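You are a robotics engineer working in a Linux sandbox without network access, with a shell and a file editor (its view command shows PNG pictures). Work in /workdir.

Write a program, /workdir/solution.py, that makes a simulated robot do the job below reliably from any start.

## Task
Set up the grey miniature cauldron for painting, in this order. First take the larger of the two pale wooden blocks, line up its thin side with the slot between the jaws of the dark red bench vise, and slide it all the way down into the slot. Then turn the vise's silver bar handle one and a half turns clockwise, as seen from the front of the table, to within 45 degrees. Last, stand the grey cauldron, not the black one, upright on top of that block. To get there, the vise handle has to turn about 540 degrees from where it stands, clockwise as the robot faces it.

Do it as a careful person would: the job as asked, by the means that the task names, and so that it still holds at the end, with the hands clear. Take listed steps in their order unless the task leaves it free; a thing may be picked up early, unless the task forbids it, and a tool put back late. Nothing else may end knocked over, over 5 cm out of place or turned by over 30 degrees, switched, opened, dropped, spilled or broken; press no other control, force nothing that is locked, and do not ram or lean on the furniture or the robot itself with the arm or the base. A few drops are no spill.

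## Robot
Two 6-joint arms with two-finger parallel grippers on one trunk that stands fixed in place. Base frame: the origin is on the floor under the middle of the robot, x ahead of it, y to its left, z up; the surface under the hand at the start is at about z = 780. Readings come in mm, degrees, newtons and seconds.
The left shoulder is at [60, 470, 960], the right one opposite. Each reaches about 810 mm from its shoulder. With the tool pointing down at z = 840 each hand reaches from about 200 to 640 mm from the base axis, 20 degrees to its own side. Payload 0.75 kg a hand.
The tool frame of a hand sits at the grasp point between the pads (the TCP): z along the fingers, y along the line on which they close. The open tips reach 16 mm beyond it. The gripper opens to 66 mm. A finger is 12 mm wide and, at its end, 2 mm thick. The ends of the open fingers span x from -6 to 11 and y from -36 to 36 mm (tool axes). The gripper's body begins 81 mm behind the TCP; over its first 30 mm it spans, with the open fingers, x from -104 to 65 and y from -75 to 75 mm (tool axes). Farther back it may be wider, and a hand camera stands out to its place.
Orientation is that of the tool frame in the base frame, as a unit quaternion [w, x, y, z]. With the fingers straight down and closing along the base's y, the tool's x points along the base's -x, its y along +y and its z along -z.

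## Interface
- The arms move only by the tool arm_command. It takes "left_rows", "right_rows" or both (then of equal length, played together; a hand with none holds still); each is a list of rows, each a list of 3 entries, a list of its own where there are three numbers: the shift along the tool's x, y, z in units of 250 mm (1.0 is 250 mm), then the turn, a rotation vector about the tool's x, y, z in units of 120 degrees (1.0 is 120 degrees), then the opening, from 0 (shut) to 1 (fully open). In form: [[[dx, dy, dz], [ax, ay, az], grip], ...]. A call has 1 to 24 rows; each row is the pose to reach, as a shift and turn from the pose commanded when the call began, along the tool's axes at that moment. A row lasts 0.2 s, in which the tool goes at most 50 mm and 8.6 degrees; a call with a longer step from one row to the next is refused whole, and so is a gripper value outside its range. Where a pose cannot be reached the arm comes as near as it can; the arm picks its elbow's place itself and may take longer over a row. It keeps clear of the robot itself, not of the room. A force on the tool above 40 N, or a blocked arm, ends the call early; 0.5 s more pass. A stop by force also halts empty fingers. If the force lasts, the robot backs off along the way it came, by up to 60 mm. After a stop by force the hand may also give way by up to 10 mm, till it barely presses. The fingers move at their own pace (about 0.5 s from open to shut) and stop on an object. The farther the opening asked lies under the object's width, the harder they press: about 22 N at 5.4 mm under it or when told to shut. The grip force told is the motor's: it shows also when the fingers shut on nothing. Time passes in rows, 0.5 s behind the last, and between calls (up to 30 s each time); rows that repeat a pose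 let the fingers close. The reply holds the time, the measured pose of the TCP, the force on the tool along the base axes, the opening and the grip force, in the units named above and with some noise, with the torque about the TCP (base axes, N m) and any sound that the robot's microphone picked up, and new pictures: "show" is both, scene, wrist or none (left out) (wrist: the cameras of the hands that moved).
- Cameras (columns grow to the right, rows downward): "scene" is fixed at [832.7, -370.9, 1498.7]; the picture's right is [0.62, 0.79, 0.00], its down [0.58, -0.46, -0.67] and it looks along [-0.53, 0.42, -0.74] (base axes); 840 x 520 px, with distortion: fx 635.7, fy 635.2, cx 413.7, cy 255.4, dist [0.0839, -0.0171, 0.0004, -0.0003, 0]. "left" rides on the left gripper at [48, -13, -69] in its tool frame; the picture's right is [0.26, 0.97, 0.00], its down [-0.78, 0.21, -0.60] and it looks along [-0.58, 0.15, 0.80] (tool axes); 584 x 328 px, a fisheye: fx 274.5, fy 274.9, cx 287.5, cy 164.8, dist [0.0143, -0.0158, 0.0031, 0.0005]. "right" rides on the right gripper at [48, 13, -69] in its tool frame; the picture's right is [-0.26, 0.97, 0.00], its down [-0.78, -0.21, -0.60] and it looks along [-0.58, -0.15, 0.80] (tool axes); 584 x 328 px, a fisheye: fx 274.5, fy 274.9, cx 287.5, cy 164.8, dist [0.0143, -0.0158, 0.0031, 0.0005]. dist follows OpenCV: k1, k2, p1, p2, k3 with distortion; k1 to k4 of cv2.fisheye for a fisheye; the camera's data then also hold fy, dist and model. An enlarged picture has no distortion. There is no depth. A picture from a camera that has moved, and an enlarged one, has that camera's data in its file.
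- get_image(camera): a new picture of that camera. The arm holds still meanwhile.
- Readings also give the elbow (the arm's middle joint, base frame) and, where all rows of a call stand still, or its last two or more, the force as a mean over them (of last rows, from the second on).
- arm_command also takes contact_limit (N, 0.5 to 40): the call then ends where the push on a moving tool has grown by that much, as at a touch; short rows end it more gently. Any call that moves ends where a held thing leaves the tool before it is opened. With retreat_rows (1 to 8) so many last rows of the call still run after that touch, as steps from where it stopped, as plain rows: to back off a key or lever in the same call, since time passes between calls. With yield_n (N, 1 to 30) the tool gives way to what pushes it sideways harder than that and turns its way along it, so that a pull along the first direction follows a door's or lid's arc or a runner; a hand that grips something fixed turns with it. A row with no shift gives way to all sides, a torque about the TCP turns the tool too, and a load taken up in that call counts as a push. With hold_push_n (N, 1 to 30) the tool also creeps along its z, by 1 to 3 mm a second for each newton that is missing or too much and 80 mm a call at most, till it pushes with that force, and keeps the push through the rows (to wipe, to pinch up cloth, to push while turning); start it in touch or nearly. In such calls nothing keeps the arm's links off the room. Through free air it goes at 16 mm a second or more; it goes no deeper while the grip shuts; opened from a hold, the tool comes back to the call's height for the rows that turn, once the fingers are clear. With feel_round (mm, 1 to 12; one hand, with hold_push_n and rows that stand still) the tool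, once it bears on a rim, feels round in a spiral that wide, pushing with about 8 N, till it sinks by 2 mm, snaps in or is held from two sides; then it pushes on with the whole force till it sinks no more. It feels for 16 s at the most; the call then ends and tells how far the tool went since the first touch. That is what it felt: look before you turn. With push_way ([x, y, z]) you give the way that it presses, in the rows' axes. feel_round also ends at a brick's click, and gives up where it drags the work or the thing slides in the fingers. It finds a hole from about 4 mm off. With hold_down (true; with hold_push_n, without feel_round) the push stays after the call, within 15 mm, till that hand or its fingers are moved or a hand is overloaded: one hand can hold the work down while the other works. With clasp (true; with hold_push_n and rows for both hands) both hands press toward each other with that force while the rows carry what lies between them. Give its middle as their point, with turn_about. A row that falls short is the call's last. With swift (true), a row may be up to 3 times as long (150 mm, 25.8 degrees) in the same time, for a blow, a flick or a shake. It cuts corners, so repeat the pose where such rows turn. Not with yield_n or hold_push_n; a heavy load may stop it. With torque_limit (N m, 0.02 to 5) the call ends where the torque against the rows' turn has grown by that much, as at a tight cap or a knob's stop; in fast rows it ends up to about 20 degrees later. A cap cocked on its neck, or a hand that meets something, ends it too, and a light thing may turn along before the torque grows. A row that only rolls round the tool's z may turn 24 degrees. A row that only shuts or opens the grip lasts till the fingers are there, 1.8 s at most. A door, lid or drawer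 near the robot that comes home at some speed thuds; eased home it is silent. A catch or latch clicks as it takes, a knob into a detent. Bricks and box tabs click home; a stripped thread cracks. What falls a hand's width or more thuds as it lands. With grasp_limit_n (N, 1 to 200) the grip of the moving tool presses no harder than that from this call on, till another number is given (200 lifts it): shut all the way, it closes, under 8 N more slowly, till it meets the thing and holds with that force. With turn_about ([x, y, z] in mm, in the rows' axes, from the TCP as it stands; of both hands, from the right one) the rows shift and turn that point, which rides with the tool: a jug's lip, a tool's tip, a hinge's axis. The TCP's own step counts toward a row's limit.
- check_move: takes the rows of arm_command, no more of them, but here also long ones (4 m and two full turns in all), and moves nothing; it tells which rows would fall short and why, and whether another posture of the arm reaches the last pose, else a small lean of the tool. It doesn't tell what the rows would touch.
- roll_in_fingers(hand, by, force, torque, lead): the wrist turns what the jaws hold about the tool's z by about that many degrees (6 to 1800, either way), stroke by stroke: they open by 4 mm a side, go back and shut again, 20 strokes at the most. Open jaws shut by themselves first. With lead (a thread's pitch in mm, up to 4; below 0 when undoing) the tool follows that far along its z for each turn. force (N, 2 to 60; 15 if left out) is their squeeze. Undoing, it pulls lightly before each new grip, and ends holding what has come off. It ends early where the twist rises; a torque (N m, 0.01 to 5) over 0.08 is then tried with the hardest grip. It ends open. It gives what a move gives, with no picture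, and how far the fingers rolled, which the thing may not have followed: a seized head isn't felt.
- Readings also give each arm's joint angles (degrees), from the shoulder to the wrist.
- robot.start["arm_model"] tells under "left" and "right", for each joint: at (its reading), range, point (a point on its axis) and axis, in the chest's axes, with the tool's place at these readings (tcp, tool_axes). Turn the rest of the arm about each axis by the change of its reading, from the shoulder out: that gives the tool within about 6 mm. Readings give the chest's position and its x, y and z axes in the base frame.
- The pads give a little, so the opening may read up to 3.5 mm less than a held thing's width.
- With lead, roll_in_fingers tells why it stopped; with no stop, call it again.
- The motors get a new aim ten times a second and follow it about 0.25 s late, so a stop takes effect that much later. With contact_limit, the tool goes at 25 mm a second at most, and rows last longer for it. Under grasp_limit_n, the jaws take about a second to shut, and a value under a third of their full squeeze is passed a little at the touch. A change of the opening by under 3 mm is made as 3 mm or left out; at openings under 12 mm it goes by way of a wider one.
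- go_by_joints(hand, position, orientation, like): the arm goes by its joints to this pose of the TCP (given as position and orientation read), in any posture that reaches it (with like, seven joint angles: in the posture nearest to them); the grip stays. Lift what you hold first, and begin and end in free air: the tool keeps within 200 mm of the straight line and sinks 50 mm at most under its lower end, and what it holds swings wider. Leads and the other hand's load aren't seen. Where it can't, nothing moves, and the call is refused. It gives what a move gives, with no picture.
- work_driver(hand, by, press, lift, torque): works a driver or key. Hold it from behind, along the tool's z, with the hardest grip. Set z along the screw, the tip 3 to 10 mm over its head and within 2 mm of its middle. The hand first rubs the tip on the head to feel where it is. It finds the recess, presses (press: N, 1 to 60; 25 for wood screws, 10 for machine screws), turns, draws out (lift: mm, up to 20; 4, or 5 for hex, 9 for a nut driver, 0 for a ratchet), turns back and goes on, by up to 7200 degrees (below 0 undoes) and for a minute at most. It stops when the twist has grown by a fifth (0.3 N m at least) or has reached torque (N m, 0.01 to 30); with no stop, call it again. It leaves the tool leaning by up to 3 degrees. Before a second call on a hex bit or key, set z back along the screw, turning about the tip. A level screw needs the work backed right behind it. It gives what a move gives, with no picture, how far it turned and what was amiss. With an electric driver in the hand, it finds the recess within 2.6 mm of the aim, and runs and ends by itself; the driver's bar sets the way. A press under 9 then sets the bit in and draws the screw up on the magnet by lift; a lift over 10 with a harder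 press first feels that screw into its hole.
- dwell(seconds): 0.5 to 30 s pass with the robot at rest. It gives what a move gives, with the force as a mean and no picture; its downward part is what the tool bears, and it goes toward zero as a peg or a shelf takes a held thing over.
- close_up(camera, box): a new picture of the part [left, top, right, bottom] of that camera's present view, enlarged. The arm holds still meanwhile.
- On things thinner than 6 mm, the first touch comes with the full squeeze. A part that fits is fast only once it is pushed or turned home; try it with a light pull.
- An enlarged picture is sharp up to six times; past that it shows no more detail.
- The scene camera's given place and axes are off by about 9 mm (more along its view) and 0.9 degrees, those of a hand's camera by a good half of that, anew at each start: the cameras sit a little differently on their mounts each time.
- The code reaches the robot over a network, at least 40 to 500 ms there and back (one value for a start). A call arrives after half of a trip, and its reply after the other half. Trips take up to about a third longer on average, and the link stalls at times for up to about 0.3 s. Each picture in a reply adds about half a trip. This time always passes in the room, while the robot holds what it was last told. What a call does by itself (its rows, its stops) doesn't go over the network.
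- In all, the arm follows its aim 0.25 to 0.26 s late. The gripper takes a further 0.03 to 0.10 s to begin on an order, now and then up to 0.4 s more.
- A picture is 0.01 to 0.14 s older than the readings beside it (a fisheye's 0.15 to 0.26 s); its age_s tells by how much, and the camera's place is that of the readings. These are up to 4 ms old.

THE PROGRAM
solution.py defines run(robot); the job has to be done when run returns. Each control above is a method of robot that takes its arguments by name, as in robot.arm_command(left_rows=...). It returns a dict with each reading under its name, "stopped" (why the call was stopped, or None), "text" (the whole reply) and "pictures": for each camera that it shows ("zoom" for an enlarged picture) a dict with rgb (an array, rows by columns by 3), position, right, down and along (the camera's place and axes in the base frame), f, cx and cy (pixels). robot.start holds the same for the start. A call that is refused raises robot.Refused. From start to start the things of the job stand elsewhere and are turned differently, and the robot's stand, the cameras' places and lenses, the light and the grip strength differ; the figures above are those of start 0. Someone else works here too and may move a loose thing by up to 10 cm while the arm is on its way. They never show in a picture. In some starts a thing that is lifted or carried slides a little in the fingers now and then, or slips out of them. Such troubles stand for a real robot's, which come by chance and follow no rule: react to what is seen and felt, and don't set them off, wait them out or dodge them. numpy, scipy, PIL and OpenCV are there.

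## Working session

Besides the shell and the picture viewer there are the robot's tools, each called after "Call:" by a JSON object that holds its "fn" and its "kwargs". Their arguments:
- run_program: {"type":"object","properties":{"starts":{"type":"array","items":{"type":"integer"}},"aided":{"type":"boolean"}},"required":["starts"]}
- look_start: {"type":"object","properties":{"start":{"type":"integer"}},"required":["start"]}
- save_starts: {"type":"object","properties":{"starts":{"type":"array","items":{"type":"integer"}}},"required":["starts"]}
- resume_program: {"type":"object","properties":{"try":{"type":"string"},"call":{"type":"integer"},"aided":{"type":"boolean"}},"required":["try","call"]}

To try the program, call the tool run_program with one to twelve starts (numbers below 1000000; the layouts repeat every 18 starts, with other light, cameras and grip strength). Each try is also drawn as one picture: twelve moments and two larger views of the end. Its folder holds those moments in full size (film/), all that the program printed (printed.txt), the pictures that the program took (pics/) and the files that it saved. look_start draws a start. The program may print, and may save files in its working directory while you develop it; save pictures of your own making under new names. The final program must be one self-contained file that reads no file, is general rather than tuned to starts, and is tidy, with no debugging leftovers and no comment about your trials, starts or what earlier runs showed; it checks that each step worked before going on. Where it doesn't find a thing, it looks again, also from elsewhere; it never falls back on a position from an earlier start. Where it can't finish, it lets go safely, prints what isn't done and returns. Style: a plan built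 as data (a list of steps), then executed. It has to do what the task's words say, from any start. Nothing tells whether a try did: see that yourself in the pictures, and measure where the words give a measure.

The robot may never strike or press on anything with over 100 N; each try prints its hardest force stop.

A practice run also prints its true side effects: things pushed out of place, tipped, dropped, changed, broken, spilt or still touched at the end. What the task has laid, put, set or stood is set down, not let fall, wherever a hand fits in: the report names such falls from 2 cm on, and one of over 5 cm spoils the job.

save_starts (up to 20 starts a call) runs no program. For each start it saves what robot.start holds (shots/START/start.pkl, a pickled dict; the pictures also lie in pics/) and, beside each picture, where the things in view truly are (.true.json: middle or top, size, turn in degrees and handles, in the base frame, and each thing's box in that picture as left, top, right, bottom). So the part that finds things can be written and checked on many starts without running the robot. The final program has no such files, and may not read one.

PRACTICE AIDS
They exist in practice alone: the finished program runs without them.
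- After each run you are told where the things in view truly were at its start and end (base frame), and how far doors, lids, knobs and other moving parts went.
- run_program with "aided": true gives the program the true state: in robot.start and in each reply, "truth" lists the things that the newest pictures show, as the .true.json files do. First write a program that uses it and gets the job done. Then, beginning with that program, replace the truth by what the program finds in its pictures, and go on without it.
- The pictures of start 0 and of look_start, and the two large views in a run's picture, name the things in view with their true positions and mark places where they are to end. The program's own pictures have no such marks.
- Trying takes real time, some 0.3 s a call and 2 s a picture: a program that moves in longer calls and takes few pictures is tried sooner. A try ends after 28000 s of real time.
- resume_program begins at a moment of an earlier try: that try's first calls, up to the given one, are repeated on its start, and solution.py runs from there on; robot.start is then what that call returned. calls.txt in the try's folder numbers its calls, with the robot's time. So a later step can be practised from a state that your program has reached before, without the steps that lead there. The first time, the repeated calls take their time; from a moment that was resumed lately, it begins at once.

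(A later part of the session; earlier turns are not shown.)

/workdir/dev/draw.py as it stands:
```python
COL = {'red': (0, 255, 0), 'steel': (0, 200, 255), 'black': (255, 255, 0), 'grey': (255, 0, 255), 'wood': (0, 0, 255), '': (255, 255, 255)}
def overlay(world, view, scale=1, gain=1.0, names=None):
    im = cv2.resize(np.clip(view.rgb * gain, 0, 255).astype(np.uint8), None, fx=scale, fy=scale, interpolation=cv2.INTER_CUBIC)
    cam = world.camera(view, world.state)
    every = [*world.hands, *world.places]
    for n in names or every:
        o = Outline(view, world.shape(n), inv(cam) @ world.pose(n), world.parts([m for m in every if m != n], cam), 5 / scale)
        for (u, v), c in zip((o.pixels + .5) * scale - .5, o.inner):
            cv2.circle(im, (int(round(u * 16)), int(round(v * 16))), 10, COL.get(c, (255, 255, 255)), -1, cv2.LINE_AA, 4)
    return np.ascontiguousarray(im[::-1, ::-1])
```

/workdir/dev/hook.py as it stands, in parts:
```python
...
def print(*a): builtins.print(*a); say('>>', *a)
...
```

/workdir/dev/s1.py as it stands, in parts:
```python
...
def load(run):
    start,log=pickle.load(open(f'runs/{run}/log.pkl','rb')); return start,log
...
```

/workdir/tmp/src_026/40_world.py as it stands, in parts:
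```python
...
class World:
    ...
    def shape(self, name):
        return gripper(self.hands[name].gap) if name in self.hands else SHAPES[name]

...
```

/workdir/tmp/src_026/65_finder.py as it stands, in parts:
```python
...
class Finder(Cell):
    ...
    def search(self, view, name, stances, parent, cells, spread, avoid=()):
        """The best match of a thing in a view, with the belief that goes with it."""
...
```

```bash
cd /workdir; cat dev/hook.py; cat build.sh; for r in runs/02[3456]_*; do echo -n "$(basename $r) "; grep -E "== end lower" $r/debug.txt | tail -1 | sed -e 's/  */ /g; s/\[ /[/g' | tr '\n' ' '; grep -E "^ *(block|cauldron) 0" $r/debug.txt | grep -v trial | grep block | tail -1 | sed -e 's/  */ /g; s/\[ /[/g; s/.*at//' | tr '\n' ' ';  grep -E "^ *cauldron 0" $r/debug.txt | tail -1 | sed -e 's/  */ /g; s/\[ /[/g; s/.* at//'; done
```

```text
# ================================================================ development hooks
import pickle, time
np.set_printoptions(linewidth=200, suppress=True, precision=1)
DEV = dict(n=0, truth={}, job=None, clock=0, last=None, log=[], calls=0)
TRUE = {'block': 'wooden block', 'cauldron': 'miniature cauldron', 'handle': 'vise handle', 'jaw': 'vise jaw'}
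import builtins
DBG = open('debug.txt', 'w')
def say(*a): builtins.print(*a, file=DBG, flush=True)
def print(*a): builtins.print(*a); say('>>', *a)
class Spy:
    def __init__(s, robot):
        s._r = robot; s.start = robot.start; s.Refused = robot.Refused; s.old = []
        if 'REPLAY' in globals():
            s.start, log = pickle.load(open('/workdir/runs/%s/log.pkl' % REPLAY[0], 'rb')); s.old = log[:REPLAY[1]]
        DEV['start'] = s.start; s.take(s.start)
    def take(s, r):
        if 'truth' in r and r['truth']:
            DEV['truth'] = {t['name']: t for t in r['truth']}
            for n in ('block', 'cauldron'):
                t = DEV['truth'].get(TRUE[n]); job = DEV['job']
                if t:
                    old = DEV.get('at' + n); DEV['at' + n] = c = np.array(t['centre'])
                    if old is not None and np.linalg.norm(old - c) > 4 and not (job and job.world.places.get(n, ' ')[0] in job.hands):
                        say('   ## TRUE', n, 'moved', old, '->', c, 'yaw', t['yaw'] + 90, 'tilt', t['tilt'], 'call', DEV['calls'])
        if 'clock' in r: DEV['clock'] = r['clock']
    def __getattr__(s, k):
        f = getattr(s._r, k)
        def g(**kw):
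            if s.old: name, kw, r = s.old.pop(0); assert name == k, (name, k, DEV['calls'])
            else: r = f(**kw)
            DEV['calls'] += 1; s.take(r)
            DEV['log'].append((k, kw, r))
            lines = [l for l in r['text'].split('\n') if l.strip() and 'joints allow' not in l and 'stops so far' not in l and not l.startswith(('left_', 'right_', 'clock', 'chest', 'truth'))]
            if k not in ('get_image', 'close_up') and (r['stopped'] or lines): say('   !!', DEV['calls'], k, r['stopped'], ' | '.join(lines)[:400])
            return r
        return g
def flush():
    if DEV['last']:
        view, n, notes = DEV['last']; DEV['last'] = None
        im = overlay(DEV['job'].world, view, 1, 1.15)
        cv2.putText(im, '%d %s' % (n, ' '.join(notes))[:70], (4, 14), 0, .45, (0, 255, 255), 1, cv2.LINE_AA)
        cv2.imwrite('v%03d.jpg' % n, im[..., ::-1])
def hook(cls, name):
    def deco(f):
        old = getattr(cls, name)
        setattr(cls, name, lambda s, *a, **k: f(old, s, *a, **k))
    return deco
@hook(Cell, '__init__')
def _(old, s, *a):
    DEV['job'] = s; old(s, *a)
@hook(Cell, 'picture')
def _(old, s, *a, **k):
    flush(); v = old(s, *a, **k); DEV['n'] += 1; DEV['last'] = (v, DEV['n'], [])
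    say('  pic', DEV['n'], v.carrier, 'call', DEV['calls'], 't', DEV['clock']); return v
@hook(World, 'measure')
def _(old, s, view, name, *a):
    before = inv(s.camera(view, s.state)) @ s.pose(name); t = time.time()
    q = old(s, view, name, *a)
    by = change(before, inv(s.camera(view, s.state)) @ s.pose(name))
    text = '     %-8s %s by %s' % (name, 'None' if q is None else '%.2f' % q, by)
    if name == 'vise': text += ' at %s %.1f' % (s.pose(name)[:3, 3], yaw_of(s.pose(name)))
    elif name in TRUE and 'vise' in s.places:
        T = s.within(name, 'vise'); text += ' at %s %s' % (T[:3, 3], turn_of(T))
        tr, vs = DEV['truth'].get(TRUE[name]), DEV['truth'].get('vise jaws')
        if vs: DEV['vise'] = np.array(vs['top']) - [0, 0, 30]
        if tr and 'vise' in DEV:
            text += ' true %s' % (tr['now'] if 'now' in tr else '%s yaw %s tilt %s' % (np.array(tr['centre']) - DEV['vise'], tr['yaw'] + 90, tr['tilt']))
    if s is DEV['job'].world or (q or 0) > .33 and name not in s.hands: say(text + ('' if s is DEV['job'].world else ' trial'))
    if DEV['last'] and q is not None and s is DEV['job'].world: DEV['last'][2].append('%s %.2f' % (name[:5], q))
    return q
@hook(World, 'spin')
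def _(old, s, view, name, *a):
    before = s.pose(name); r = old(s, view, name, *a)
    say('     spin', name, change(before, s.pose(name))[3:], r); return r
@hook(Hand, 'follow')
def _(old, s, postures, *a, **k):
    flush(); ok = old(s, postures, *a, **k)
    want, got = s.chain.tool(postures[-1]), s.chain.tool(s.joints)
    r = DEV['log'][-1][2]
    say('  move', s.side[0], len(postures), 'to', want[:3, 3], 'off', got[:3, 3] - want[:3, 3], 'q', s.joints.round(0), 'F', r[s.side + '_ft_force'], 'gap', s.gap, '' if ok else 'STOPPED')
    return ok
@hook(Hand, 'open_to')
def _(old, s, gap, *a, **k):
    flush(); ok = old(s, gap, *a, **k); r = DEV['log'][-1][2]
    say('  grip', s.side[0], gap, '->', s.gap, r[s.side + '_finger_force'], 'F', r[s.side + '_ft_force']); return ok
for _n in ('find_vise', 'find', 'take', 'lay', 'lower', 'release', 'is_placed', 'read_bar', 'stroke', 'let_go', 'inspect', 'set_down', 'park'):
    def _f(old, s, *a, _n=_n, **k):
        say('==', _n, *[x for x in a if isinstance(x, (str, float))], 'call', DEV['calls']); r = old(s, *a, **k)
        say('== end', _n, r, round(s.turned) if _n == 'read_bar' else s.miss(a[0]) if _n in ('lower', 'is_placed') and a[0] in s.world.places and 'block' in s.world.places else ''); return r
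    hook(Job, _n)(_f)
@hook(Job, 'ease')
def _(old, s, name, h):
    n = DEV['calls']; a = s.miss(name)[:3]; old(s, name, h); say('  ease', h, a, '->', s.miss(name)[:3], 'in', DEV['calls'] - n, 'F', DEV['log'][-1][2].get(s.worker.side + '_ft_force'))
_run = run
def run(robot):
    t = time.time()
    try: _run(Spy(robot))
    finally:
        flush(); pickle.dump((DEV['start'], DEV['log']), open('log.pkl', 'wb'))
        print('END', DEV['clock'], 'calls', DEV['calls'], 'cpu', round(time.process_time(), 1))
#!/bin/bash
# usage: build.sh [dev]
cd /workdir
if [ "$1" = dev ]; then cat src/[0-8]*.py dev/draw.py $2 dev/hook.py > solution.py; else cat src/[0-8]*.py > solution.py; fi
python3 -c "compile(open('solution.py').read(),'solution.py','exec')" && wc -l solution.py
023_start44 == end lower True [1.1 1.8 0.1 0.1 0.8 0.5]  [6.2 1.5 93. ] [-0.1 0.4 61.5]
023_start45 == end lower True [0.7 2.6 -0.6 -0.2 -0.1 0.7]  [4.8 2.5 93.2] [0.1 0.3 -58.8]
023_start46 == end lower True [0.5 -5.5 -0.3 -0.4 -0.2 -0.7]  [4.1 -4.7 93.3] [-0. 0.4 60.4]
023_start47 == end lower True [0.7 4.2 0. 0.2 -0.1 0. ]  [5.7 3.2 93.2] [0.3 0.3 -60. ]
023_start48 == end lower True [-0.4 1.1 -0. -0.2 -0.1 -0.3]  [4.2 1.5 93.2] [-0.3 0.4 -60.1]
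023_start49 == end lower True [0.5 -5.7 0.3 -1.9 -1.8 -0.4]  [5.9 -9.2 93.1] [-0.3 0.5 58.3]
023_start50 == end lower True [-0.2 -0.3 -0. 0.2 0.8 0.7]  [4.2 4.8 93.1] [0.1 0.4 -58.3]
023_start51 == end lower True [0.4 1.8 0.8 -0.2 0.7 0.5]  [6. 3.7 93. ] [-0.3 0.6 60.7]
023_start52 == end lower True [-0.3 -3.9 -0.2 0.3 0.7 -1.4]  [3.8 -3. 93.2] [0.1 0.2 -61.8]
023_start53 == end lower True [0.5 -0.9 -0. 0.1 0.3 -0.3]  [4.7 -2.1 93.4] [0.7 -0.8 60.3]
024_start103346 == end lower True [0.6 -3.7 0. -0.5 -0.2 0.3]  [6. -4.6 93.1] [0. 0.3 61.7]
024_start1301 == end lower True [0.5 -0.9 1. 0.3 -0. -0.6]  [5.3 -0.7 92.9] [-0.3 0.6 58.9]
024_start214462 024_start2417 == end lower True [0.9 -0.2 0.1 -0.2 0.2 0.3]  [-1.7 0.1 92.9] [-0.6 0.3 0.4]
024_start325579 == end lower True [0.5 0.2 -0.1 0.1 -0.1 -0.7]  [5.6 1.7 93. ] [-0.3 0.5 59.1]
024_start3533 == end lower True [0.2 3.1 0.8 -0.3 0.7 0.9]  [4.7 3.9 92.9] [-0.4 0.6 61. ]
024_start4649 == end lower True [1. -2.4 1. 0.1 -0.2 0.6]  [6.2 -4.3 92.9] [-0.1 0.4 60.3]
024_start5765 == end lower True [0.8 3.2 0.4 0.5 0.2 0.8]  [6. 1.9 92.9] [-0. 0.4 60.9]
024_start6881 == end lower True [0.7 -4.9 -0.4 -0.3 -0.4 -0.1]  [7.5 -7.6 92.8] [0.1 0.4 57.6]
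024_start7998 == end lower True [0.2 -2.1 -0.2 -0.2 0.4 0.5]  [-2.4 -0.9 92.9] [-0.3 0.2 1.2]
024_start81114 == end lower True [0.8 2.6 -0.2 -0. 0.5 1. ]  [6.1 3.6 92.9] [-0.4 0.7 61.8]
024_start92230 == end lower True [-0.4 0.6 -0.2 0.1 -0.2 -0.5]  [3.9 0.3 92.9] [-0.2 0.3 -61.4]
025_start214462 == end lower True [0.8 -5.1 -0.2 -0.3 0.2 -0.6]  [5.8 -5.3 93.1] [-0.1 0.3 59.8]
025_start2417 == end lower True [0.6 0.4 1.1 -0.6 0.4 0.4]  [6.1 0.7 93. ] [-0.3 0.6 60.1]
025_start45 == end lower True [-0.1 3.2 -0. 0.7 -0.3 -0.1]  [4.8 5. 93.3] [0.1 0.3 -61. ]
025_start46 == end lower True [1. -3.8 -0.3 -0.5 0.2 1. ]  [6.1 -4.4 93.1] [-0.2 0.4 62.3]
025_start47 == end lower True [-0. -3.9 -0.1 -0.1 0.4 0.5]  [-2.8 -5.9 93.3] [0.2 0.1 1. ]
025_start49 == end lower True [0.6 -0.2 -0.4 -0.2 0.3 -0.1]  [5.2 -0.4 92.7] [-0.4 0.7 60.9]
026_start60 == end lower True [-0.4 0.3 0. 0.2 0.2 0.7]  [3.7 0.6 93. ] [-0.1 0.4 60.8]
026_start61 == end lower True [-0.3 -1.3 -0.1 0.2 -0.5 0.2]  [2. -0.5 93.2] [-0.1 0.4 -60.8]
026_start62 == end lower True [-0.3 -0.7 -0.3 0. -0.1 -0.2]  [4.5 0.2 92.8] [-0.2 0.6 60.2]
026_start63 == end lower True [0.6 2.3 -0.1 -0. -0.8 -0.1]  [5. 2.6 93.1] [0.1 0.2 -59.8]
026_start64 == end lower True [0.6 -1.1 -0.6 0. 0.2 0.2]  [6.5 0.3 93. ] [-0.3 0.5 60.7]
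026_start65 == end lower True [-0.9 1.5 0.9 -2. -1.4 1.4]  [4.6 -0.1 93.3] [0.1 0.2 -58.8]
026_start66 == end lower True [1. -3.8 -0. -0.1 0.7 -1.2]  [4.6 -6.4 93.2] [0.1 0.3 -61. ]
026_start67 == end lower True [-0.8 -2.5 0.4 0.2 -0.2 -1. ]  [3.6 -3.5 92.8] [-0.2 0.6 58.6]
026_start68 == end lower True [-0.1 -2.8 0.1 0.1 0.4 -0.1]  [3.9 -2.4 93. ] [0.1 0.3 -60.5]
026_start69 == end lower True [0. -1.6 0.2 -0.4 0.3 1. ]  [5.4 -0.9 92.2] [-0.2 0.6 60.4]
026_start70 == end lower True [-0.3 -0.9 0.5 -0.1 0. -1.4]  [4.2 1.4 93.2] [-0.4 0.4 -61.4]
026_start71 == end lower True [0.2 1.3 -0.2 0.1 0.4 1. ]  [5.1 1.8 92.9] [-0.4 0.4 60.4]
```

```bash
cd /workdir; f=$(ls shots/*/pics/*scene*.true.json | head -1); python3 -c "
import json,sys
for t in json.load(open('$f')):
    if isinstance(t,dict) and any(k in t['name'] for k in ('cauldron','block','vise')): print(t)
" 2>/dev/null || head -c 1500 $f; ls runs | tr '\n' ' '; cat src/20_vision.py
```

```text
002_start0 002_start14 002_start7 003_start0 004_start0 005_start0 005_start3 006_start0 006_start12 006_start2 007_start0 007_start2 008_start0 009_start0 010_start1 010_start10 010_start11 010_start12 010_start2 010_start3 010_start4 010_start5 010_start6 010_start7 010_start8 010_start9 011_start0 012_start0 012_start1 012_start2 012_start3 013_start1 014_start1 014_start4 014_start5 014_start7 015_start18 015_start19 015_start20 015_start21 015_start22 015_start23 015_start24 015_start26 015_start27 015_start4 016_start27 017_start27 018_start27 019_start20 019_start22 019_start27 019_start4 020_start28 020_start29 020_start30 020_start31 020_start32 020_start33 021_start34 021_start35 021_start36 021_start37 021_start38 021_start39 021_start40 021_start41 021_start42 021_start43 022_start104 022_start105 022_start106 022_start107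 022_start108 022_start43 023_start44 023_start45 023_start46 023_start47 023_start48 023_start49 023_start50 023_start51 023_start52 023_start53 024_start103346 024_start1301 024_start214462 024_start2417 024_start325579 024_start3533 024_start4649 024_start5765 024_start6881 024_start7998 024_start81114 024_start92230 025_start214462 025_start2417 025_start45 025_start46 025_start47 025_start49 026_start60 026_start61 026_start62 026_start63 026_start64 026_start65 026_start66 026_start67 026_start68 026_start69 026_start70 026_start71 # ---------------------------------------------------------------- matching shapes to pictures

def sample(image, pixels):
    return cv2.remap(image, pixels.astype(np.float32), None, cv2.INTER_LINEAR, borderMode=cv2.BORDER_REPLICATE)


def sharpness(difference, total):
    """From 0 to 1: how clearly two colours differ, given their difference and their sum."""
    contrast = (difference ** 2).sum(-1) / (total.sum(-1) / 760 + .05)
    return contrast / (contrast + 16 ** 2)


class View:
    """One picture. `mount` is its camera's given pose on `carrier`, the hand that bears it."""

    def __init__(self, picture, carrier, carrier_pose, balance=1.0):
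        self.data, self.carrier, self.focal = picture, carrier, picture['f']
        self.rgb = (picture['rgb'] * balance).astype(np.float32)
        self.soft = cv2.GaussianBlur(self.rgb, (0, 0), self.focal / 275)
        self.mount = inv(carrier_pose) @ frame(picture['position'], [picture[k] for k in ('right', 'down', 'along')])
        self.fisheye = picture.get('model') == 'fisheye'

    def pixels(self, points):
        k = self.data.get('dist', np.zeros(4))
        if self.fisheye:
            off = np.maximum(np.hypot(points[..., 0], points[..., 1]), 1e-9)
            angle = np.arctan2(off, points[..., 2])
            xy = points[..., :2] * (angle * np.polyval([*k[::-1], 1], angle ** 2) / off)[..., None]
        else:
            xy = points[..., :2] / np.maximum(points[..., 2:], 1e-3)
            xy = xy * np.polyval([k[1], k[0], 1], np.minimum((xy * xy).sum(-1, keepdims=True), 2))
        return xy * [self.focal, self.data.get('fy', self.focal)] + [self.data['cx'], self.data['cy']]

    def busy(self):
        """From 0 to 1 for each pixel: how sharply the colour changes there."""
        slopes = [cv2.Sobel(self.soft, -1, dx, 1 - dx, scale=self.focal / 700) for dx in (0, 1)]
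        return sharpness(np.concatenate(slopes, -1), 2 * self.soft)

    def shows(self, pixels, margin=4):
        height, width = self.rgb.shape[:2]
        u, v = np.abs(pixels[..., 0] - width / 2), np.abs(pixels[..., 1] - height / 2)
        inside = (u < width / 2 - margin) & (v < height / 2 - margin)
        return inside & (np.hypot(u, v) < .49 * width) if self.fisheye else inside


def white_balance(view, carrier_pose):
    """The gains that give the bare table top in front of a hand its usual colour."""
    bare = grid(np.arange(340, 481, 10), carrier_pose[1, 3] + np.arange(-100, 101, 10), (TABLE,))
    at = view.pixels(apply(inv(carrier_pose @ view.mount), bare))[None]
    return np.array([178, 142, 100]) / np.maximum(np.median(sample(view.rgb, at)[view.shows(at)], axis=0), 20)


def looks_like(material, colours):
    """How well pixel colours suit a material, from 0 to 1."""
    r, g, b = np.moveaxis(colours, -1, 0)
    red = sigmoid((np.minimum(r - g, r - 2 * g + b) / (r + g + 12) - .09) / .025)
    warmth = (r - b) / (r + b + 12)
    if material == 'red':
        return red
    if material == 'black':
        return sigmoid((80 - np.maximum(r, b)) / 10) * (1 - .7 * red)
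    if material == 'grey':
        return .25 + .75 * sigmoid((.2 - warmth) / .03)
    if material == 'wood':
        return sigmoid((warmth - .06) / .03) * sigmoid((r - 45) / 8) * (1 - .7 * red)
    return 1 - .7 * red


class Outline:
    """The edges that a shape at pose T (in the camera's frame) would show, with `others` standing around it.

    Where the shape's `colour` in this light is known, it takes the place of what its materials usually look like.
    """

    def __init__(self, view, parts, T, others=(), spacing=4.0, most=None, colour=None):
        self.view, self.colour = view, colour
        parts = moved(parts, T)
        each = [part.edges(spacing / view.focal) for part in parts]
        edges = np.column_stack([np.vstack(each), np.repeat(np.arange(len(each)), [len(e) for e in each])])
        edges = edges[view.shows(view.pixels(edges[:, :3]))]
        points, normals, crease, owner = edges[:, :3], edges[:, 6:9], edges[:, 9] > 0, edges[:, 10]
        far = np.linalg.norm(points, axis=1)
        aside = normals * np.maximum(far * 1.5 / view.focal, .4)[:, None]
        rays = unit(np.vstack([points - aside, points + aside, points]))
        everything = parts + list(others)
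        hits = np.array([part.entry(rays) for part in everything]).reshape(len(everything), 3, len(points))
        depth = hits.min(0)
        first = np.where(np.isinf(depth), -1, hits.argmin(0))
        inner, outer = np.array([part.material for part in everything] + [''])[first[:2]]
        free = (depth[2] > far - .6) | ((first[2] == owner) & ~crease)
        bordering = (first[0] == owner) & (inner != outer) & ((depth[1] > far - 2) | (first[1] < len(parts)))
        keep = np.flatnonzero(free & (crease | bordering))
        if most and len(keep) > most:
            keep = keep[np.linspace(0, len(keep) - 1, most).astype(int)]
        self.points, self.inner, self.outer = points[keep], inner[keep], outer[keep]
        self.pixels = view.pixels(self.points)
        self.along = unit(view.pixels(self.points + .05 * edges[keep, 3:6]) - self.pixels)
        self.across = self.along[:, ::-1] * (1, -1)
        outward = view.pixels(self.points + .05 * normals[keep]) - self.pixels
        self.across *= np.sign((outward * self.across).sum(1))[:, None]

    def __len__(self):
        return len(self.points)

    def slopes(self, T):
        """By how many pixels each edge moves across itself as the shape at T shifts or turns along its axes."""
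        tried = [apply(T @ pose(d[:3], d[3:]) @ inv(T), self.points) for d in np.eye(6) * .01]
        return ((self.view.pixels(np.array(tried)) - self.pixels) * self.across).sum(-1).T / .01

    def evidence(self, inside, outside, near_inside, near_outside):
        """From 0 to 1: a sharp change of colour, with the right materials on its two sides."""
        score = sharpness(near_inside - near_outside, near_inside + near_outside)
        if self.colour is not None:
            unlike = np.linalg.norm(np.log((np.array([inside, outside]) + 15) / (self.colour + 15)), axis=-1)
            return score * sigmoid((unlike[1] - unlike[0] - .1) / .08)
        for a, b in set(zip(self.inner, self.outer)):
            k = (self.inner == a) & (self.outer == b)
            score[k] *= looks_like(a, inside[k])
            if b:
                score[k] *= looks_like(b, outside[k])
            elif a in ('red', 'black'):
                score[k] *= 1 - .85 * looks_like(a, outside[k])
        return score

    def sweep(self, shifts):
        """How well the outline fits at each of these shifts (camera axes)."""
        at = self.view.pixels(self.points[:, None] + shifts)
        step = self.across[:, None] * self.view.focal / 110
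        inside, outside = sample(self.view.soft, at - step), sample(self.view.soft, at + step)
        return (self.evidence(inside, outside, inside, outside) * self.view.shows(at)).mean(0)

    def plainness(self, shifts=np.zeros((1, 3))):
        """At each of these shifts, from 0 to 1: how free of other edges the faces within the outline are."""
        pairs = [(np.roll(self.points, len(self) // k, 0), share) for k in (2, 3, 5) for share in (.3, .5)]
        points = np.vstack([self.points + (other - self.points) * share for other, share in pairs])
        room = np.linalg.norm(unit(points)[:, None] - unit(self.points), axis=-1).min(1) * np.linalg.norm(points[0])
        points = points[room >= min(6, np.quantile(room, .9))]
        points = points[::len(points) // 24 + 1]
        return sigmoid((.33 - sample(self.view.busy, self.view.pixels(points[:, None] + shifts)).mean(0)) / .04)

    def crossings(self, reach):
        """The picture's edges up to `reach` pixels across the outline: their offsets and their evidence."""
        steps = np.arange(-reach - 3.5, reach + 3.51, .5)
        at = self.pixels[:, None] + steps[:, None] * self.across[:, None]
        c = sum(sample(self.view.rgb, at + k * self.along[:, None]) for k in (-1.5, 0, 1.5)) / 3
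        slope = np.linalg.norm(c[:, 4:-8] - c[:, 8:-4], axis=-1)
        before, here, after = slope[:, :-2], slope[:, 1:-1], slope[:, 2:]
        offsets = steps[7:-7] + np.clip((before - after) / np.minimum(before - 2 * here + after, -1e-6), -1, 1) / 4
        score = self.evidence(c[:, 2:-12], c[:, 12:-2], c[:, 5:-9], c[:, 9:-5])
        return offsets, score * (here >= before) * (here > after) * self.view.shows(at[:, 7:-7], 2)


FEWEST_EDGES = 15


def refine(view, parts, prior, cov, T, others):
    """Pull pose T onto the picture's edges, under a Gaussian prior. Returns the quality, pose and covariance."""
    weight = np.linalg.inv(cov)
    reaches, spare = [5, 3, 2, 1.2], 6
    while reaches:
        outline = Outline(view, parts, T, others, 4 * max(1, view.focal / 600))
        if len(outline) < FEWEST_EDGES:
            return 0.0, T, cov
        scale = view.focal / np.median(np.linalg.norm(outline.points, axis=1))
        reach = max(3, reaches[0] * scale)
        offsets, score = outline.crossings(reach)
        slopes, by, away = outline.slopes(T), np.zeros(6), change(prior, T)
        for width in np.geomspace(reach / 2, max(.9, reach / 4), 8):
            gain = score / (1 + ((offsets - (slopes @ by)[:, None]) / width) ** 2) ** 2
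            wanted = offsets[np.arange(len(outline)), gain.argmax(1)]
            pull = slopes.T * gain.max(1) / (2 * max(width, .4 * scale)) ** 2
            certainty = pull @ slopes + weight
            by = np.linalg.solve(certainty, pull @ wanted - weight @ away)
        T = T @ pose(by[:3], by[3:])
        if spare and np.abs(slopes @ by).max() > reach / 5:
            spare -= 1
        else:
            reaches.pop(0)
    return gain.max(1).mean(), T, np.linalg.inv(certainty)


def locate(view, parts, prior, cov, others):
    """Match a shape that is about at `prior`: try shifts across and along the line of sight, and refine the best."""
    outline = Outline(view, parts, prior, others, most=100)
    if len(outline) < FEWEST_EDGES:
        return 0.0, prior, cov
    middle = outline.points.mean(0)
    far, axes = np.linalg.norm(middle), np.linalg.svd(middle[None])[2]
    lever = np.radians(np.cross(np.eye(3), apply(inv(prior), middle))).T
    effect = axes @ prior[:3, :3] @ np.hstack([np.eye(3), lever])
    spread = effect @ cov @ effect.T + .3 * np.eye(3)
    across, along = spread[1:, 1:], np.linalg.inv(spread)[0, 0] ** -.5
    count = min(25, int(3.5 * math.sqrt(np.linalg.eigvalsh(across)[-1]) * 180 / far))
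    shifts = grid(*[np.arange(-count, count + 1) * far / 180] * 2)
    oddness = (shifts @ np.linalg.inv(across) * shifts).sum(1)
    scores = outline.sweep(shifts @ axes[1:]) * (1 - .012 * oddness)
    best = shifts[scores.argmax()]
    rest = np.where(np.linalg.norm(shifts - best, axis=1) > 3, scores, 0)
    picks = [best, shifts[rest.argmax()]] if rest.max() > .7 * scores.max() else [best]
    starts = [cov @ effect[1:].T @ np.linalg.solve(across, shift) for shift in picks]
    if along > far / 35:
        starts += [starts[0] + cov @ effect.T @ np.linalg.solve(spread, X * depth) for depth in (-along, along)]
    fits = [refine(view, parts, prior, cov, prior @ pose(by[:3], by[3:]), others) for by in starts]
    return max(fits, key=lambda fit: fit[0])
```

```bash
cd /workdir; ls shots | head -3; f=$(find shots -name "*scene*.true.json" | head -1); echo $f; python3 - <<E
import json
d=json.load(open('$f'))
print(type(d), list(d)[:5] if isinstance(d,dict) else len(d))
L=d if isinstance(d,list) else [v for v in d.values() if isinstance(v,list)][0]
for t in L:
    if any(k in t['name'] for k in ('cauldron','block','vise')): print(t)
E
grep -l " true " runs/*/debug.txt | tr '\n' ' '
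```

```text
0
1
10
shots/3/pics/000_scene.true.json
<class 'dict'> ['time_s', 'things']
{'name': 'wooden block', 'centre': [410.0, -50.0, 800.0], 'size': [40.0, 25.0, 40.0], 'yaw': -90.0, 'tilt': 0, 'foot_top_z': [780.0, 820.0], 'box': [371, 311, 407, 360]}
{'name': 'vise jaws', 'top': [631.0, -80.0, 810.0], 'size': [48.0, 30.0], 'yaw': -90.0}
{'name': 'vise handle', 'centre': [531.0, -80.0, 824.0], 'handles': [[508.0, -104.0, 824.0]], 'moves': 'turns', 'axis': [1.0, 0.0, 0.0], 'pivot': [560.0, -80.0, 824.0], 'now': 0.0, 'shut_open': [-1440.0, 3720.0], 'box': [415, 354, 504, 419]}
{'name': 'miniature cauldron', 'centre': [410.0, -170.0, 804.0], 'size': [58.0, 58.0, 48.0], 'yaw': -90.0, 'tilt': 0, 'foot_top_z': [780.0, 828.0], 'box': [295, 365, 347, 419]}
{'name': 'grey cauldron bail', 'centre': [428.0, -170.0, 813.0], 'handles': [[441.0, -170.0, 807.0]], 'moves': 'turns', 'axis': [0.0, -1.0, 0.0], 'pivot': [410.0, -170.0, 821.0], 'now': -115.0, 'shut_open': [-115.0, 115.0], 'box': [299, 368, 349, 416]}
{'name': 'vise jaw', 'centre': [605.0, -80.0, 824.0], 'moves': 'slides', 'axis': [1.0, 0.0, 0.0], 'now': 0.0, 'shut_open': [31.0, -12.0], 'box': [485, 390, 539, 460]}
runs/012_start0/debug.txt runs/012_start1/debug.txt runs/012_start2/debug.txt runs/012_start3/debug.txt runs/013_start1/debug.txt runs/014_start1/debug.txt runs/014_start5/debug.txt runs/014_start7/debug.txt runs/015_start18/debug.txt runs/015_start19/debug.txt runs/015_start20/debug.txt runs/015_start21/debug.txt runs/015_start22/debug.txt runs/015_start23/debug.txt runs/015_start24/debug.txt runs/015_start26/debug.txt runs/015_start27/debug.txt runs/015_start4/debug.txt runs/016_start27/debug.txt runs/017_start27/debug.txt runs/018_start27/debug.txt runs/019_start20/debug.txt runs/019_start22/debug.txt runs/019_start27/debug.txt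 runs/019_start4/debug.txt runs/020_start28/debug.txt runs/020_start29/debug.txt runs/020_start30/debug.txt runs/020_start31/debug.txt runs/020_start32/debug.txt runs/020_start33/debug.txt runs/021_start34/debug.txt runs/021_start35/debug.txt runs/021_start36/debug.txt runs/021_start37/debug.txt runs/021_start38/debug.txt runs/021_start39/debug.txt runs/021_start40/debug.txt runs/021_start41/debug.txt runs/021_start42/debug.txt runs/021_start43/debug.txt runs/022_start104/debug.txt runs/022_start105/debug.txt runs/022_start106/debug.txt runs/022_start107/debug.txt runs/022_start108/debug.txt runs/022_start43/debug.txt 
```

```bash
cd /workdir; ls runs/026_start67/pics | sed -n 1,200p | grep -v json | tr '\n' ' '; cat dev/show.py; cat dev/draw.py
```

```text
000_left.png 000_right.png 000_scene.png 006_left.png 007_left.png 008_right.png 009_right.png 013_left.png 015_left.png 018_left.png 020_left.png 022_zoom.png 024_left.png 027_left.png 028_zoom.png 030_left.png 033_left.png 038_left.png 042_left.png 043_zoom.png 046_left.png 047_zoom.png 050_left.png 051_zoom.png 053_left.png 054_zoom.png 055_left.png 056_zoom.png 059_left.png 060_zoom.png 065_left.png 066_zoom.png 067_zoom.png 071_left.png 074_left.png 075_zoom.png 081_left.png 088_left.png 094_left.png 101_left.png 108_left.png 115_left.png 117_left.png 120_left.png 121_zoom.png 124_left.png 126_left.png 132_left.png 136_left.png 137_zoom.png 139_left.png 140_zoom.png 151_left.png 152_zoom.png 154_left.png 155_zoom.png 160_left.png 161_zoom.png 162_zoom.png 168_left.png 170_left.png 171_zoom.png 172_zoom.png 175_left.png 178_left.png 179_zoom.png 183_left.png 184_zoom.png 185_zoom.png 191_left.png 193_left.png 199_left.png 201_left.png 202_zoom.png 205_left.png 206_zoom.png 212_left.png 213_zoom.png 220_left.png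 221_zoom.png 226_left.png 227_zoom.png 228_zoom.png import sys, glob, cv2, numpy as np
sys.path.insert(0,'dev'); from mont import mont
run=sys.argv[1]; fs=sorted(glob.glob(f'runs/{run}/v*.jpg'))
if len(sys.argv)>2:
    want=eval('['+sys.argv[2]+']'); fs=[f for f in fs if int(f[-7:-4]) in want]
ims=[cv2.imread(f)[...,::-1] for f in fs]
ims=[cv2.copyMakeBorder(cv2.resize(i,(int(i.shape[1]*400/i.shape[0]),400),interpolation=cv2.INTER_AREA),0,0,0,184,0) if i.shape[0]>500 and i.shape[1]<600 and len(ims)>6 else i for i in ims]
mont(ims,3 if len(ims)>4 else 2,sys.argv[3] if len(sys.argv)>3 else 'pics/a.png',None,584 if len(ims)>4 else 876)
COL = {'red': (0, 255, 0), 'steel': (0, 200, 255), 'black': (255, 255, 0), 'grey': (255, 0, 255), 'wood': (0, 0, 255), '': (255, 255, 255)}
def overlay(world, view, scale=1, gain=1.0, names=None):
    im = cv2.resize(np.clip(view.rgb * gain, 0, 255).astype(np.uint8), None, fx=scale, fy=scale, interpolation=cv2.INTER_CUBIC)
    cam = world.camera(view, world.state)
    every = [*world.hands, *world.places]
    for n in names or every:
        o = Outline(view, world.shape(n), inv(cam) @ world.pose(n), world.parts([m for m in every if m != n], cam), 5 / scale)
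        for (u, v), c in zip((o.pixels + .5) * scale - .5, o.inner):
            cv2.circle(im, (int(round(u * 16)), int(round(v * 16))), 10, COL.get(c, (255, 255, 255)), -1, cv2.LINE_AA, 4)
    return np.ascontiguousarray(im[::-1, ::-1])
```

```bash
cd /workdir; python3 - <<'E'
import cv2,numpy as np
ims=[]
for n in ('140','155','161','221','227'):
    im=cv2.imread(f'runs/026_start67/pics/{n}_zoom.png')[::-1,::-1]
    print(im.shape)
    h,w=im.shape[:2]
    c=im[int(h*.36):int(h*.66),int(w*.42):int(w*.8)]
    c=cv2.resize(c,(760,600),interpolation=cv2.INTER_CUBIC)
    c=(255*(c/255.)**.6).astype(np.uint8)
    cv2.putText(c,n,(5,20),0,.7,(0,255,255),2)
    ims.append(c)
ims.append(ims[0]*0)
cv2.imwrite('pics/a.png',np.vstack([np.hstack(ims[i:i+2]) for i in (0,2,4)]))
E
```

```text
(584, 584, 3)
(584, 584, 3)
(584, 584, 3)
(584, 584, 3)
(584, 584, 3)
```

View /workdir/pics/a.png

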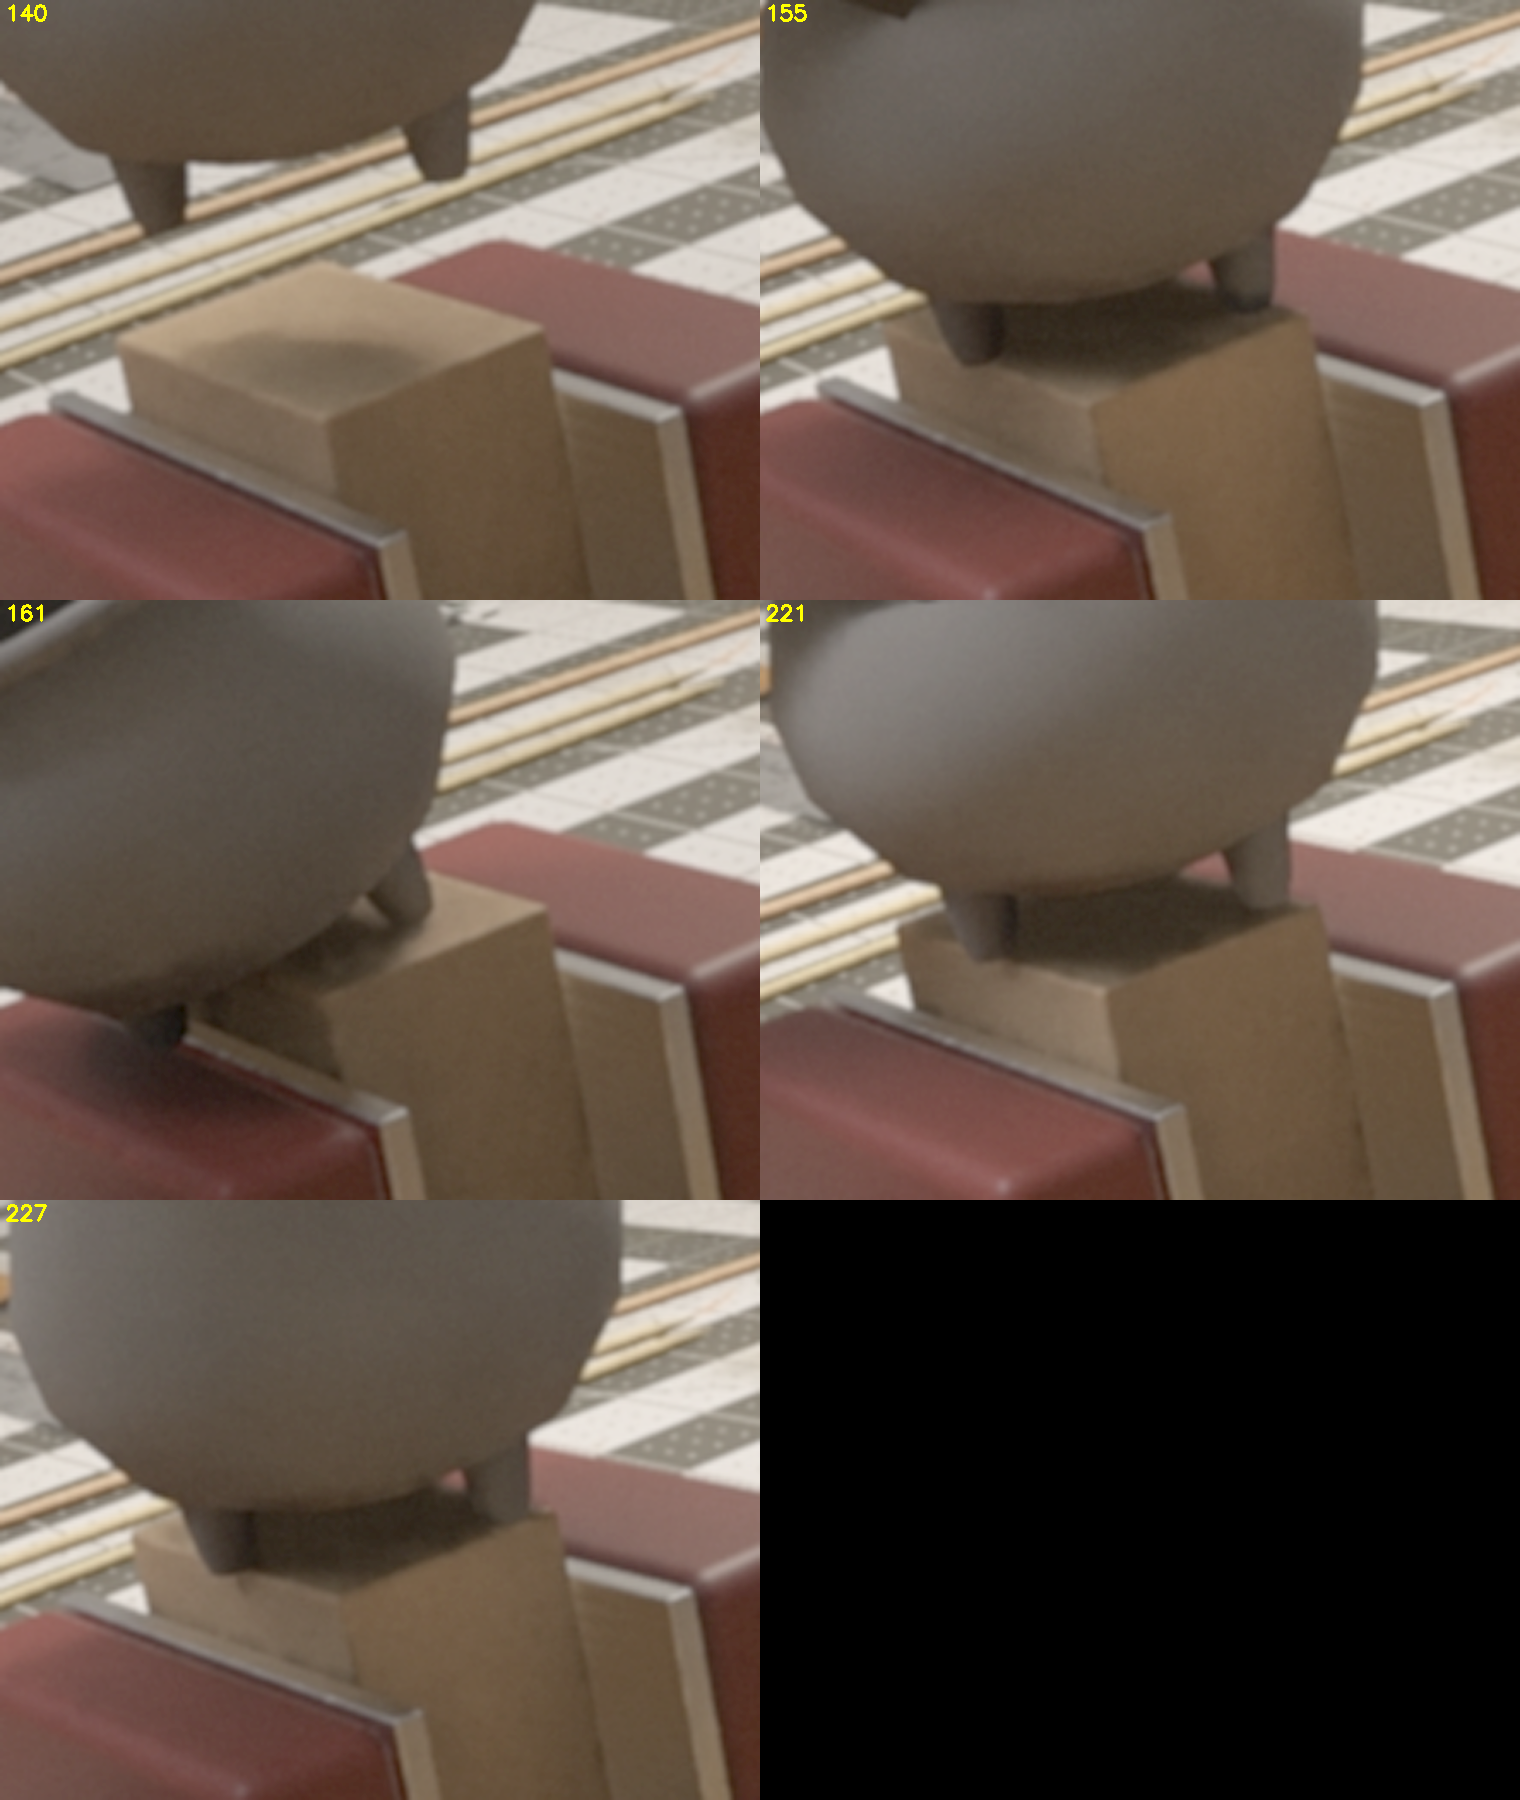

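```bash
cd /workdir; cat > dev/off.py <<'E'
import sys,glob,re,numpy as np
def vec(s): return np.array([float(v) for v in s.split()])
for r in sorted(sum([glob.glob('runs/%s_*'%p) for p in sys.argv[1:]],[])):
    L=open(r+'/debug.txt').read().split('\n')
    b=c=None; out=[]; stage=''
    for l in L:
        m=re.match(r'\s+(block|cauldron)\s+(\S+) by \[.*?\] at \[(.*?)\] \[(.*?)\](?: true \[(.*?)\])?',l)
        if m and 'trial' not in l:
            v=(vec(m[3]),vec(m[4]),vec(m[5]) if m[5] else None)
            if m[1]=='block': b=v
            else: c=v
        if l.startswith('== release cauldron') or (l.startswith('== end is_placed') and c is not None and c[0][2]>85 and out):
            if c[0][2]<85: continue
            s=1 if abs(((c[1][2]+60)%120)-60)>30 else -1
            out.append('%s bel %5.1f (b %4.1f y %5.1f z %.1f)'%(l[3:6],s*(c[0][0]-b[0][0]),b[0][0],c[0][1]-b[0][1],c[0][2]-b[0][2]-44)+(' true %d (b %d)'%(s*(c[2][0]-b[2][0]),b[2][0]) if c[2] is not None and b[2] is not None else ''))
            if l.startswith('== end is_placed True'): break
    side=re.search(r'grip (\w)',open(r+'/debug.txt').read())
    print(r[5:].ljust(16),side and side[1],' | '.join(out))
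E
python3 dev/off.py 019 020 021 022 023 024 025 026
```

```text
019_start20      l rel bel   4.1 (b  2.1 y  -5.7 z -0.3) true 4 (b 2)
019_start22      r rel bel   3.7 (b  0.7 y   2.2 z -0.2) true 3 (b 1)
019_start27      r rel bel   3.7 (b  0.5 y   1.6 z 0.3) true 3 (b 1)
019_start4       r rel bel   3.5 (b  0.7 y   2.6 z 1.0) true 3 (b 1)
020_start28      l 
020_start29      r 
020_start30      r 
020_start31      l 
020_start32      r rel bel   4.5 (b  0.6 y   0.3 z -0.9) true 3 (b 1)
020_start33      l 
021_start34      r rel bel   3.6 (b  0.2 y   3.0 z -0.1) true 3 (b 1)
021_start35      l rel bel   4.8 (b  0.8 y   2.9 z -0.3) true 4 (b 1)
021_start36      r rel bel   4.5 (b  0.5 y   0.7 z -0.3) true 4 (b 1)
021_start37      l rel bel   5.1 (b  0.8 y   0.0 z -0.3) true 5 (b 1)
021_start38      l rel bel   4.4 (b  1.5 y  -5.6 z 1.0) true 5 (b 1)
021_start39      r rel bel   4.6 (b  0.5 y  -3.5 z -0.7) true 3 (b 1)
021_start40      r rel bel   3.7 (b  0.2 y  -2.2 z 0.0) true 3 (b 1)
021_start41      l rel bel   4.3 (b  1.3 y   3.6 z 0.5) true 4 (b 1)
021_start42      l rel bel   4.6 (b  0.4 y  -4.1 z 0.0) true 5 (b 1)
021_start43      r 
022_start104     r 
022_start105     l 
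022_start106     r 
022_start107     l rel bel   4.8 (b  1.5 y  -1.2 z -0.7) true 5 (b 2)
022_start108     r rel bel   3.3 (b -2.3 y   1.7 z 25.7) true 0 (b 1) | rel bel   3.4 (b  0.6 y   2.7 z 0.5) true 3 (b 1)
022_start43      r rel bel   2.9 (b  0.4 y   2.4 z 0.3) true 2 (b 1)
023_start44      l rel bel   5.0 (b  1.1 y   1.8 z 0.1)
023_start45      r rel bel   4.6 (b  0.1 y   2.6 z -0.6)
023_start46      l rel bel   4.4 (b -0.6 y  -5.9 z -0.3)
023_start47      r rel bel   4.6 (b  0.8 y   4.3 z 0.0)
023_start48      r rel bel   3.4 (b  0.4 y   1.3 z 0.0)
023_start49      l rel bel   4.5 (b  0.7 y  -5.6 z 0.3)
023_start50      r rel bel   3.8 (b  0.8 y  -0.2 z 0.0)
023_start51      l rel bel   4.4 (b  1.1 y   2.0 z 0.8)
023_start52      r rel bel   3.7 (b  0.1 y  -3.7 z -0.1)
023_start53      l rel bel   4.4 (b  0.8 y  -0.9 z 0.0)
024_start103346  l rel bel   4.6 (b  1.2 y  -3.6 z 0.0)
024_start1301    l rel bel   4.6 (b  0.8 y  -0.7 z 1.0)
024_start214462  l 
024_start2417    l rel bel   4.6 (b  0.9 y  -1.1 z 0.3) | end bel  -9.0 (b  0.9 y  -3.3 z -3.0) | rel bel   2.8 (b  1.0 y  -0.1 z 0.1)
024_start325579  l rel bel   4.4 (b  0.7 y   0.2 z -0.1)
024_start3533    l rel bel   4.2 (b  0.8 y   3.2 z 0.8)
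024_start4649    l rel bel   5.0 (b  2.1 y  -2.3 z 1.0)
024_start5765    l rel bel   5.0 (b  1.5 y   3.4 z 0.3)
024_start6881    l rel bel   4.9 (b  2.5 y  -4.9 z -0.4)
024_start7998    l rel bel   3.4 (b  1.0 y  -2.0 z -0.2)
024_start81114   l rel bel   4.7 (b  0.8 y   2.7 z -0.1)
024_start92230   r rel bel   3.6 (b  0.3 y   0.6 z -0.2)
025_start214462  l rel bel   4.7 (b  1.0 y  -5.1 z -0.2)
025_start2417    l rel bel   4.5 (b  1.5 y   0.6 z 1.1)
025_start45      r rel bel   3.9 (b  1.2 y   3.2 z -0.1)
025_start46      l rel bel   4.8 (b  1.1 y  -3.8 z -0.3)
025_start47      r rel bel   6.6 (b -2.1 y  -0.9 z 21.4) | rel bel   3.7 (b  0.8 y  -3.8 z -0.1)
025_start49      l rel bel   4.5 (b  0.9 y  -0.2 z -0.5)
026_start60      l rel bel   3.2 (b  1.6 y   0.5 z 0.0)
026_start61      r rel bel   3.0 (b  0.8 y  -1.2 z 0.0)
026_start62      l rel bel   3.0 (b  1.1 y  -0.8 z -0.2)
026_start63      r rel bel   4.0 (b  0.8 y   2.4 z 0.0)
026_start64      l rel bel   3.8 (b  2.3 y  -1.4 z -0.6)
026_start65      r rel bel   2.4 (b  0.7 y   1.5 z 0.9)
026_start66      r rel bel   4.4 (b  1.0 y  -3.6 z 0.0)
026_start67      l rel bel   2.8 (b  1.2 y  -1.2 z -0.1) | end bel  11.6 (b  1.2 y   1.3 z -3.8) | rel bel   2.5 (b  1.4 y  -2.7 z 0.4)
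026_start68      r rel bel   3.4 (b  0.8 y  -2.7 z 0.1)
026_start69      l rel bel   3.6 (b  1.5 y  -1.4 z 0.2)
026_start70      r rel bel   3.1 (b  1.0 y  -0.8 z 0.6)
026_start71      l rel bel   3.6 (b  1.4 y   1.2 z -0.2)
```

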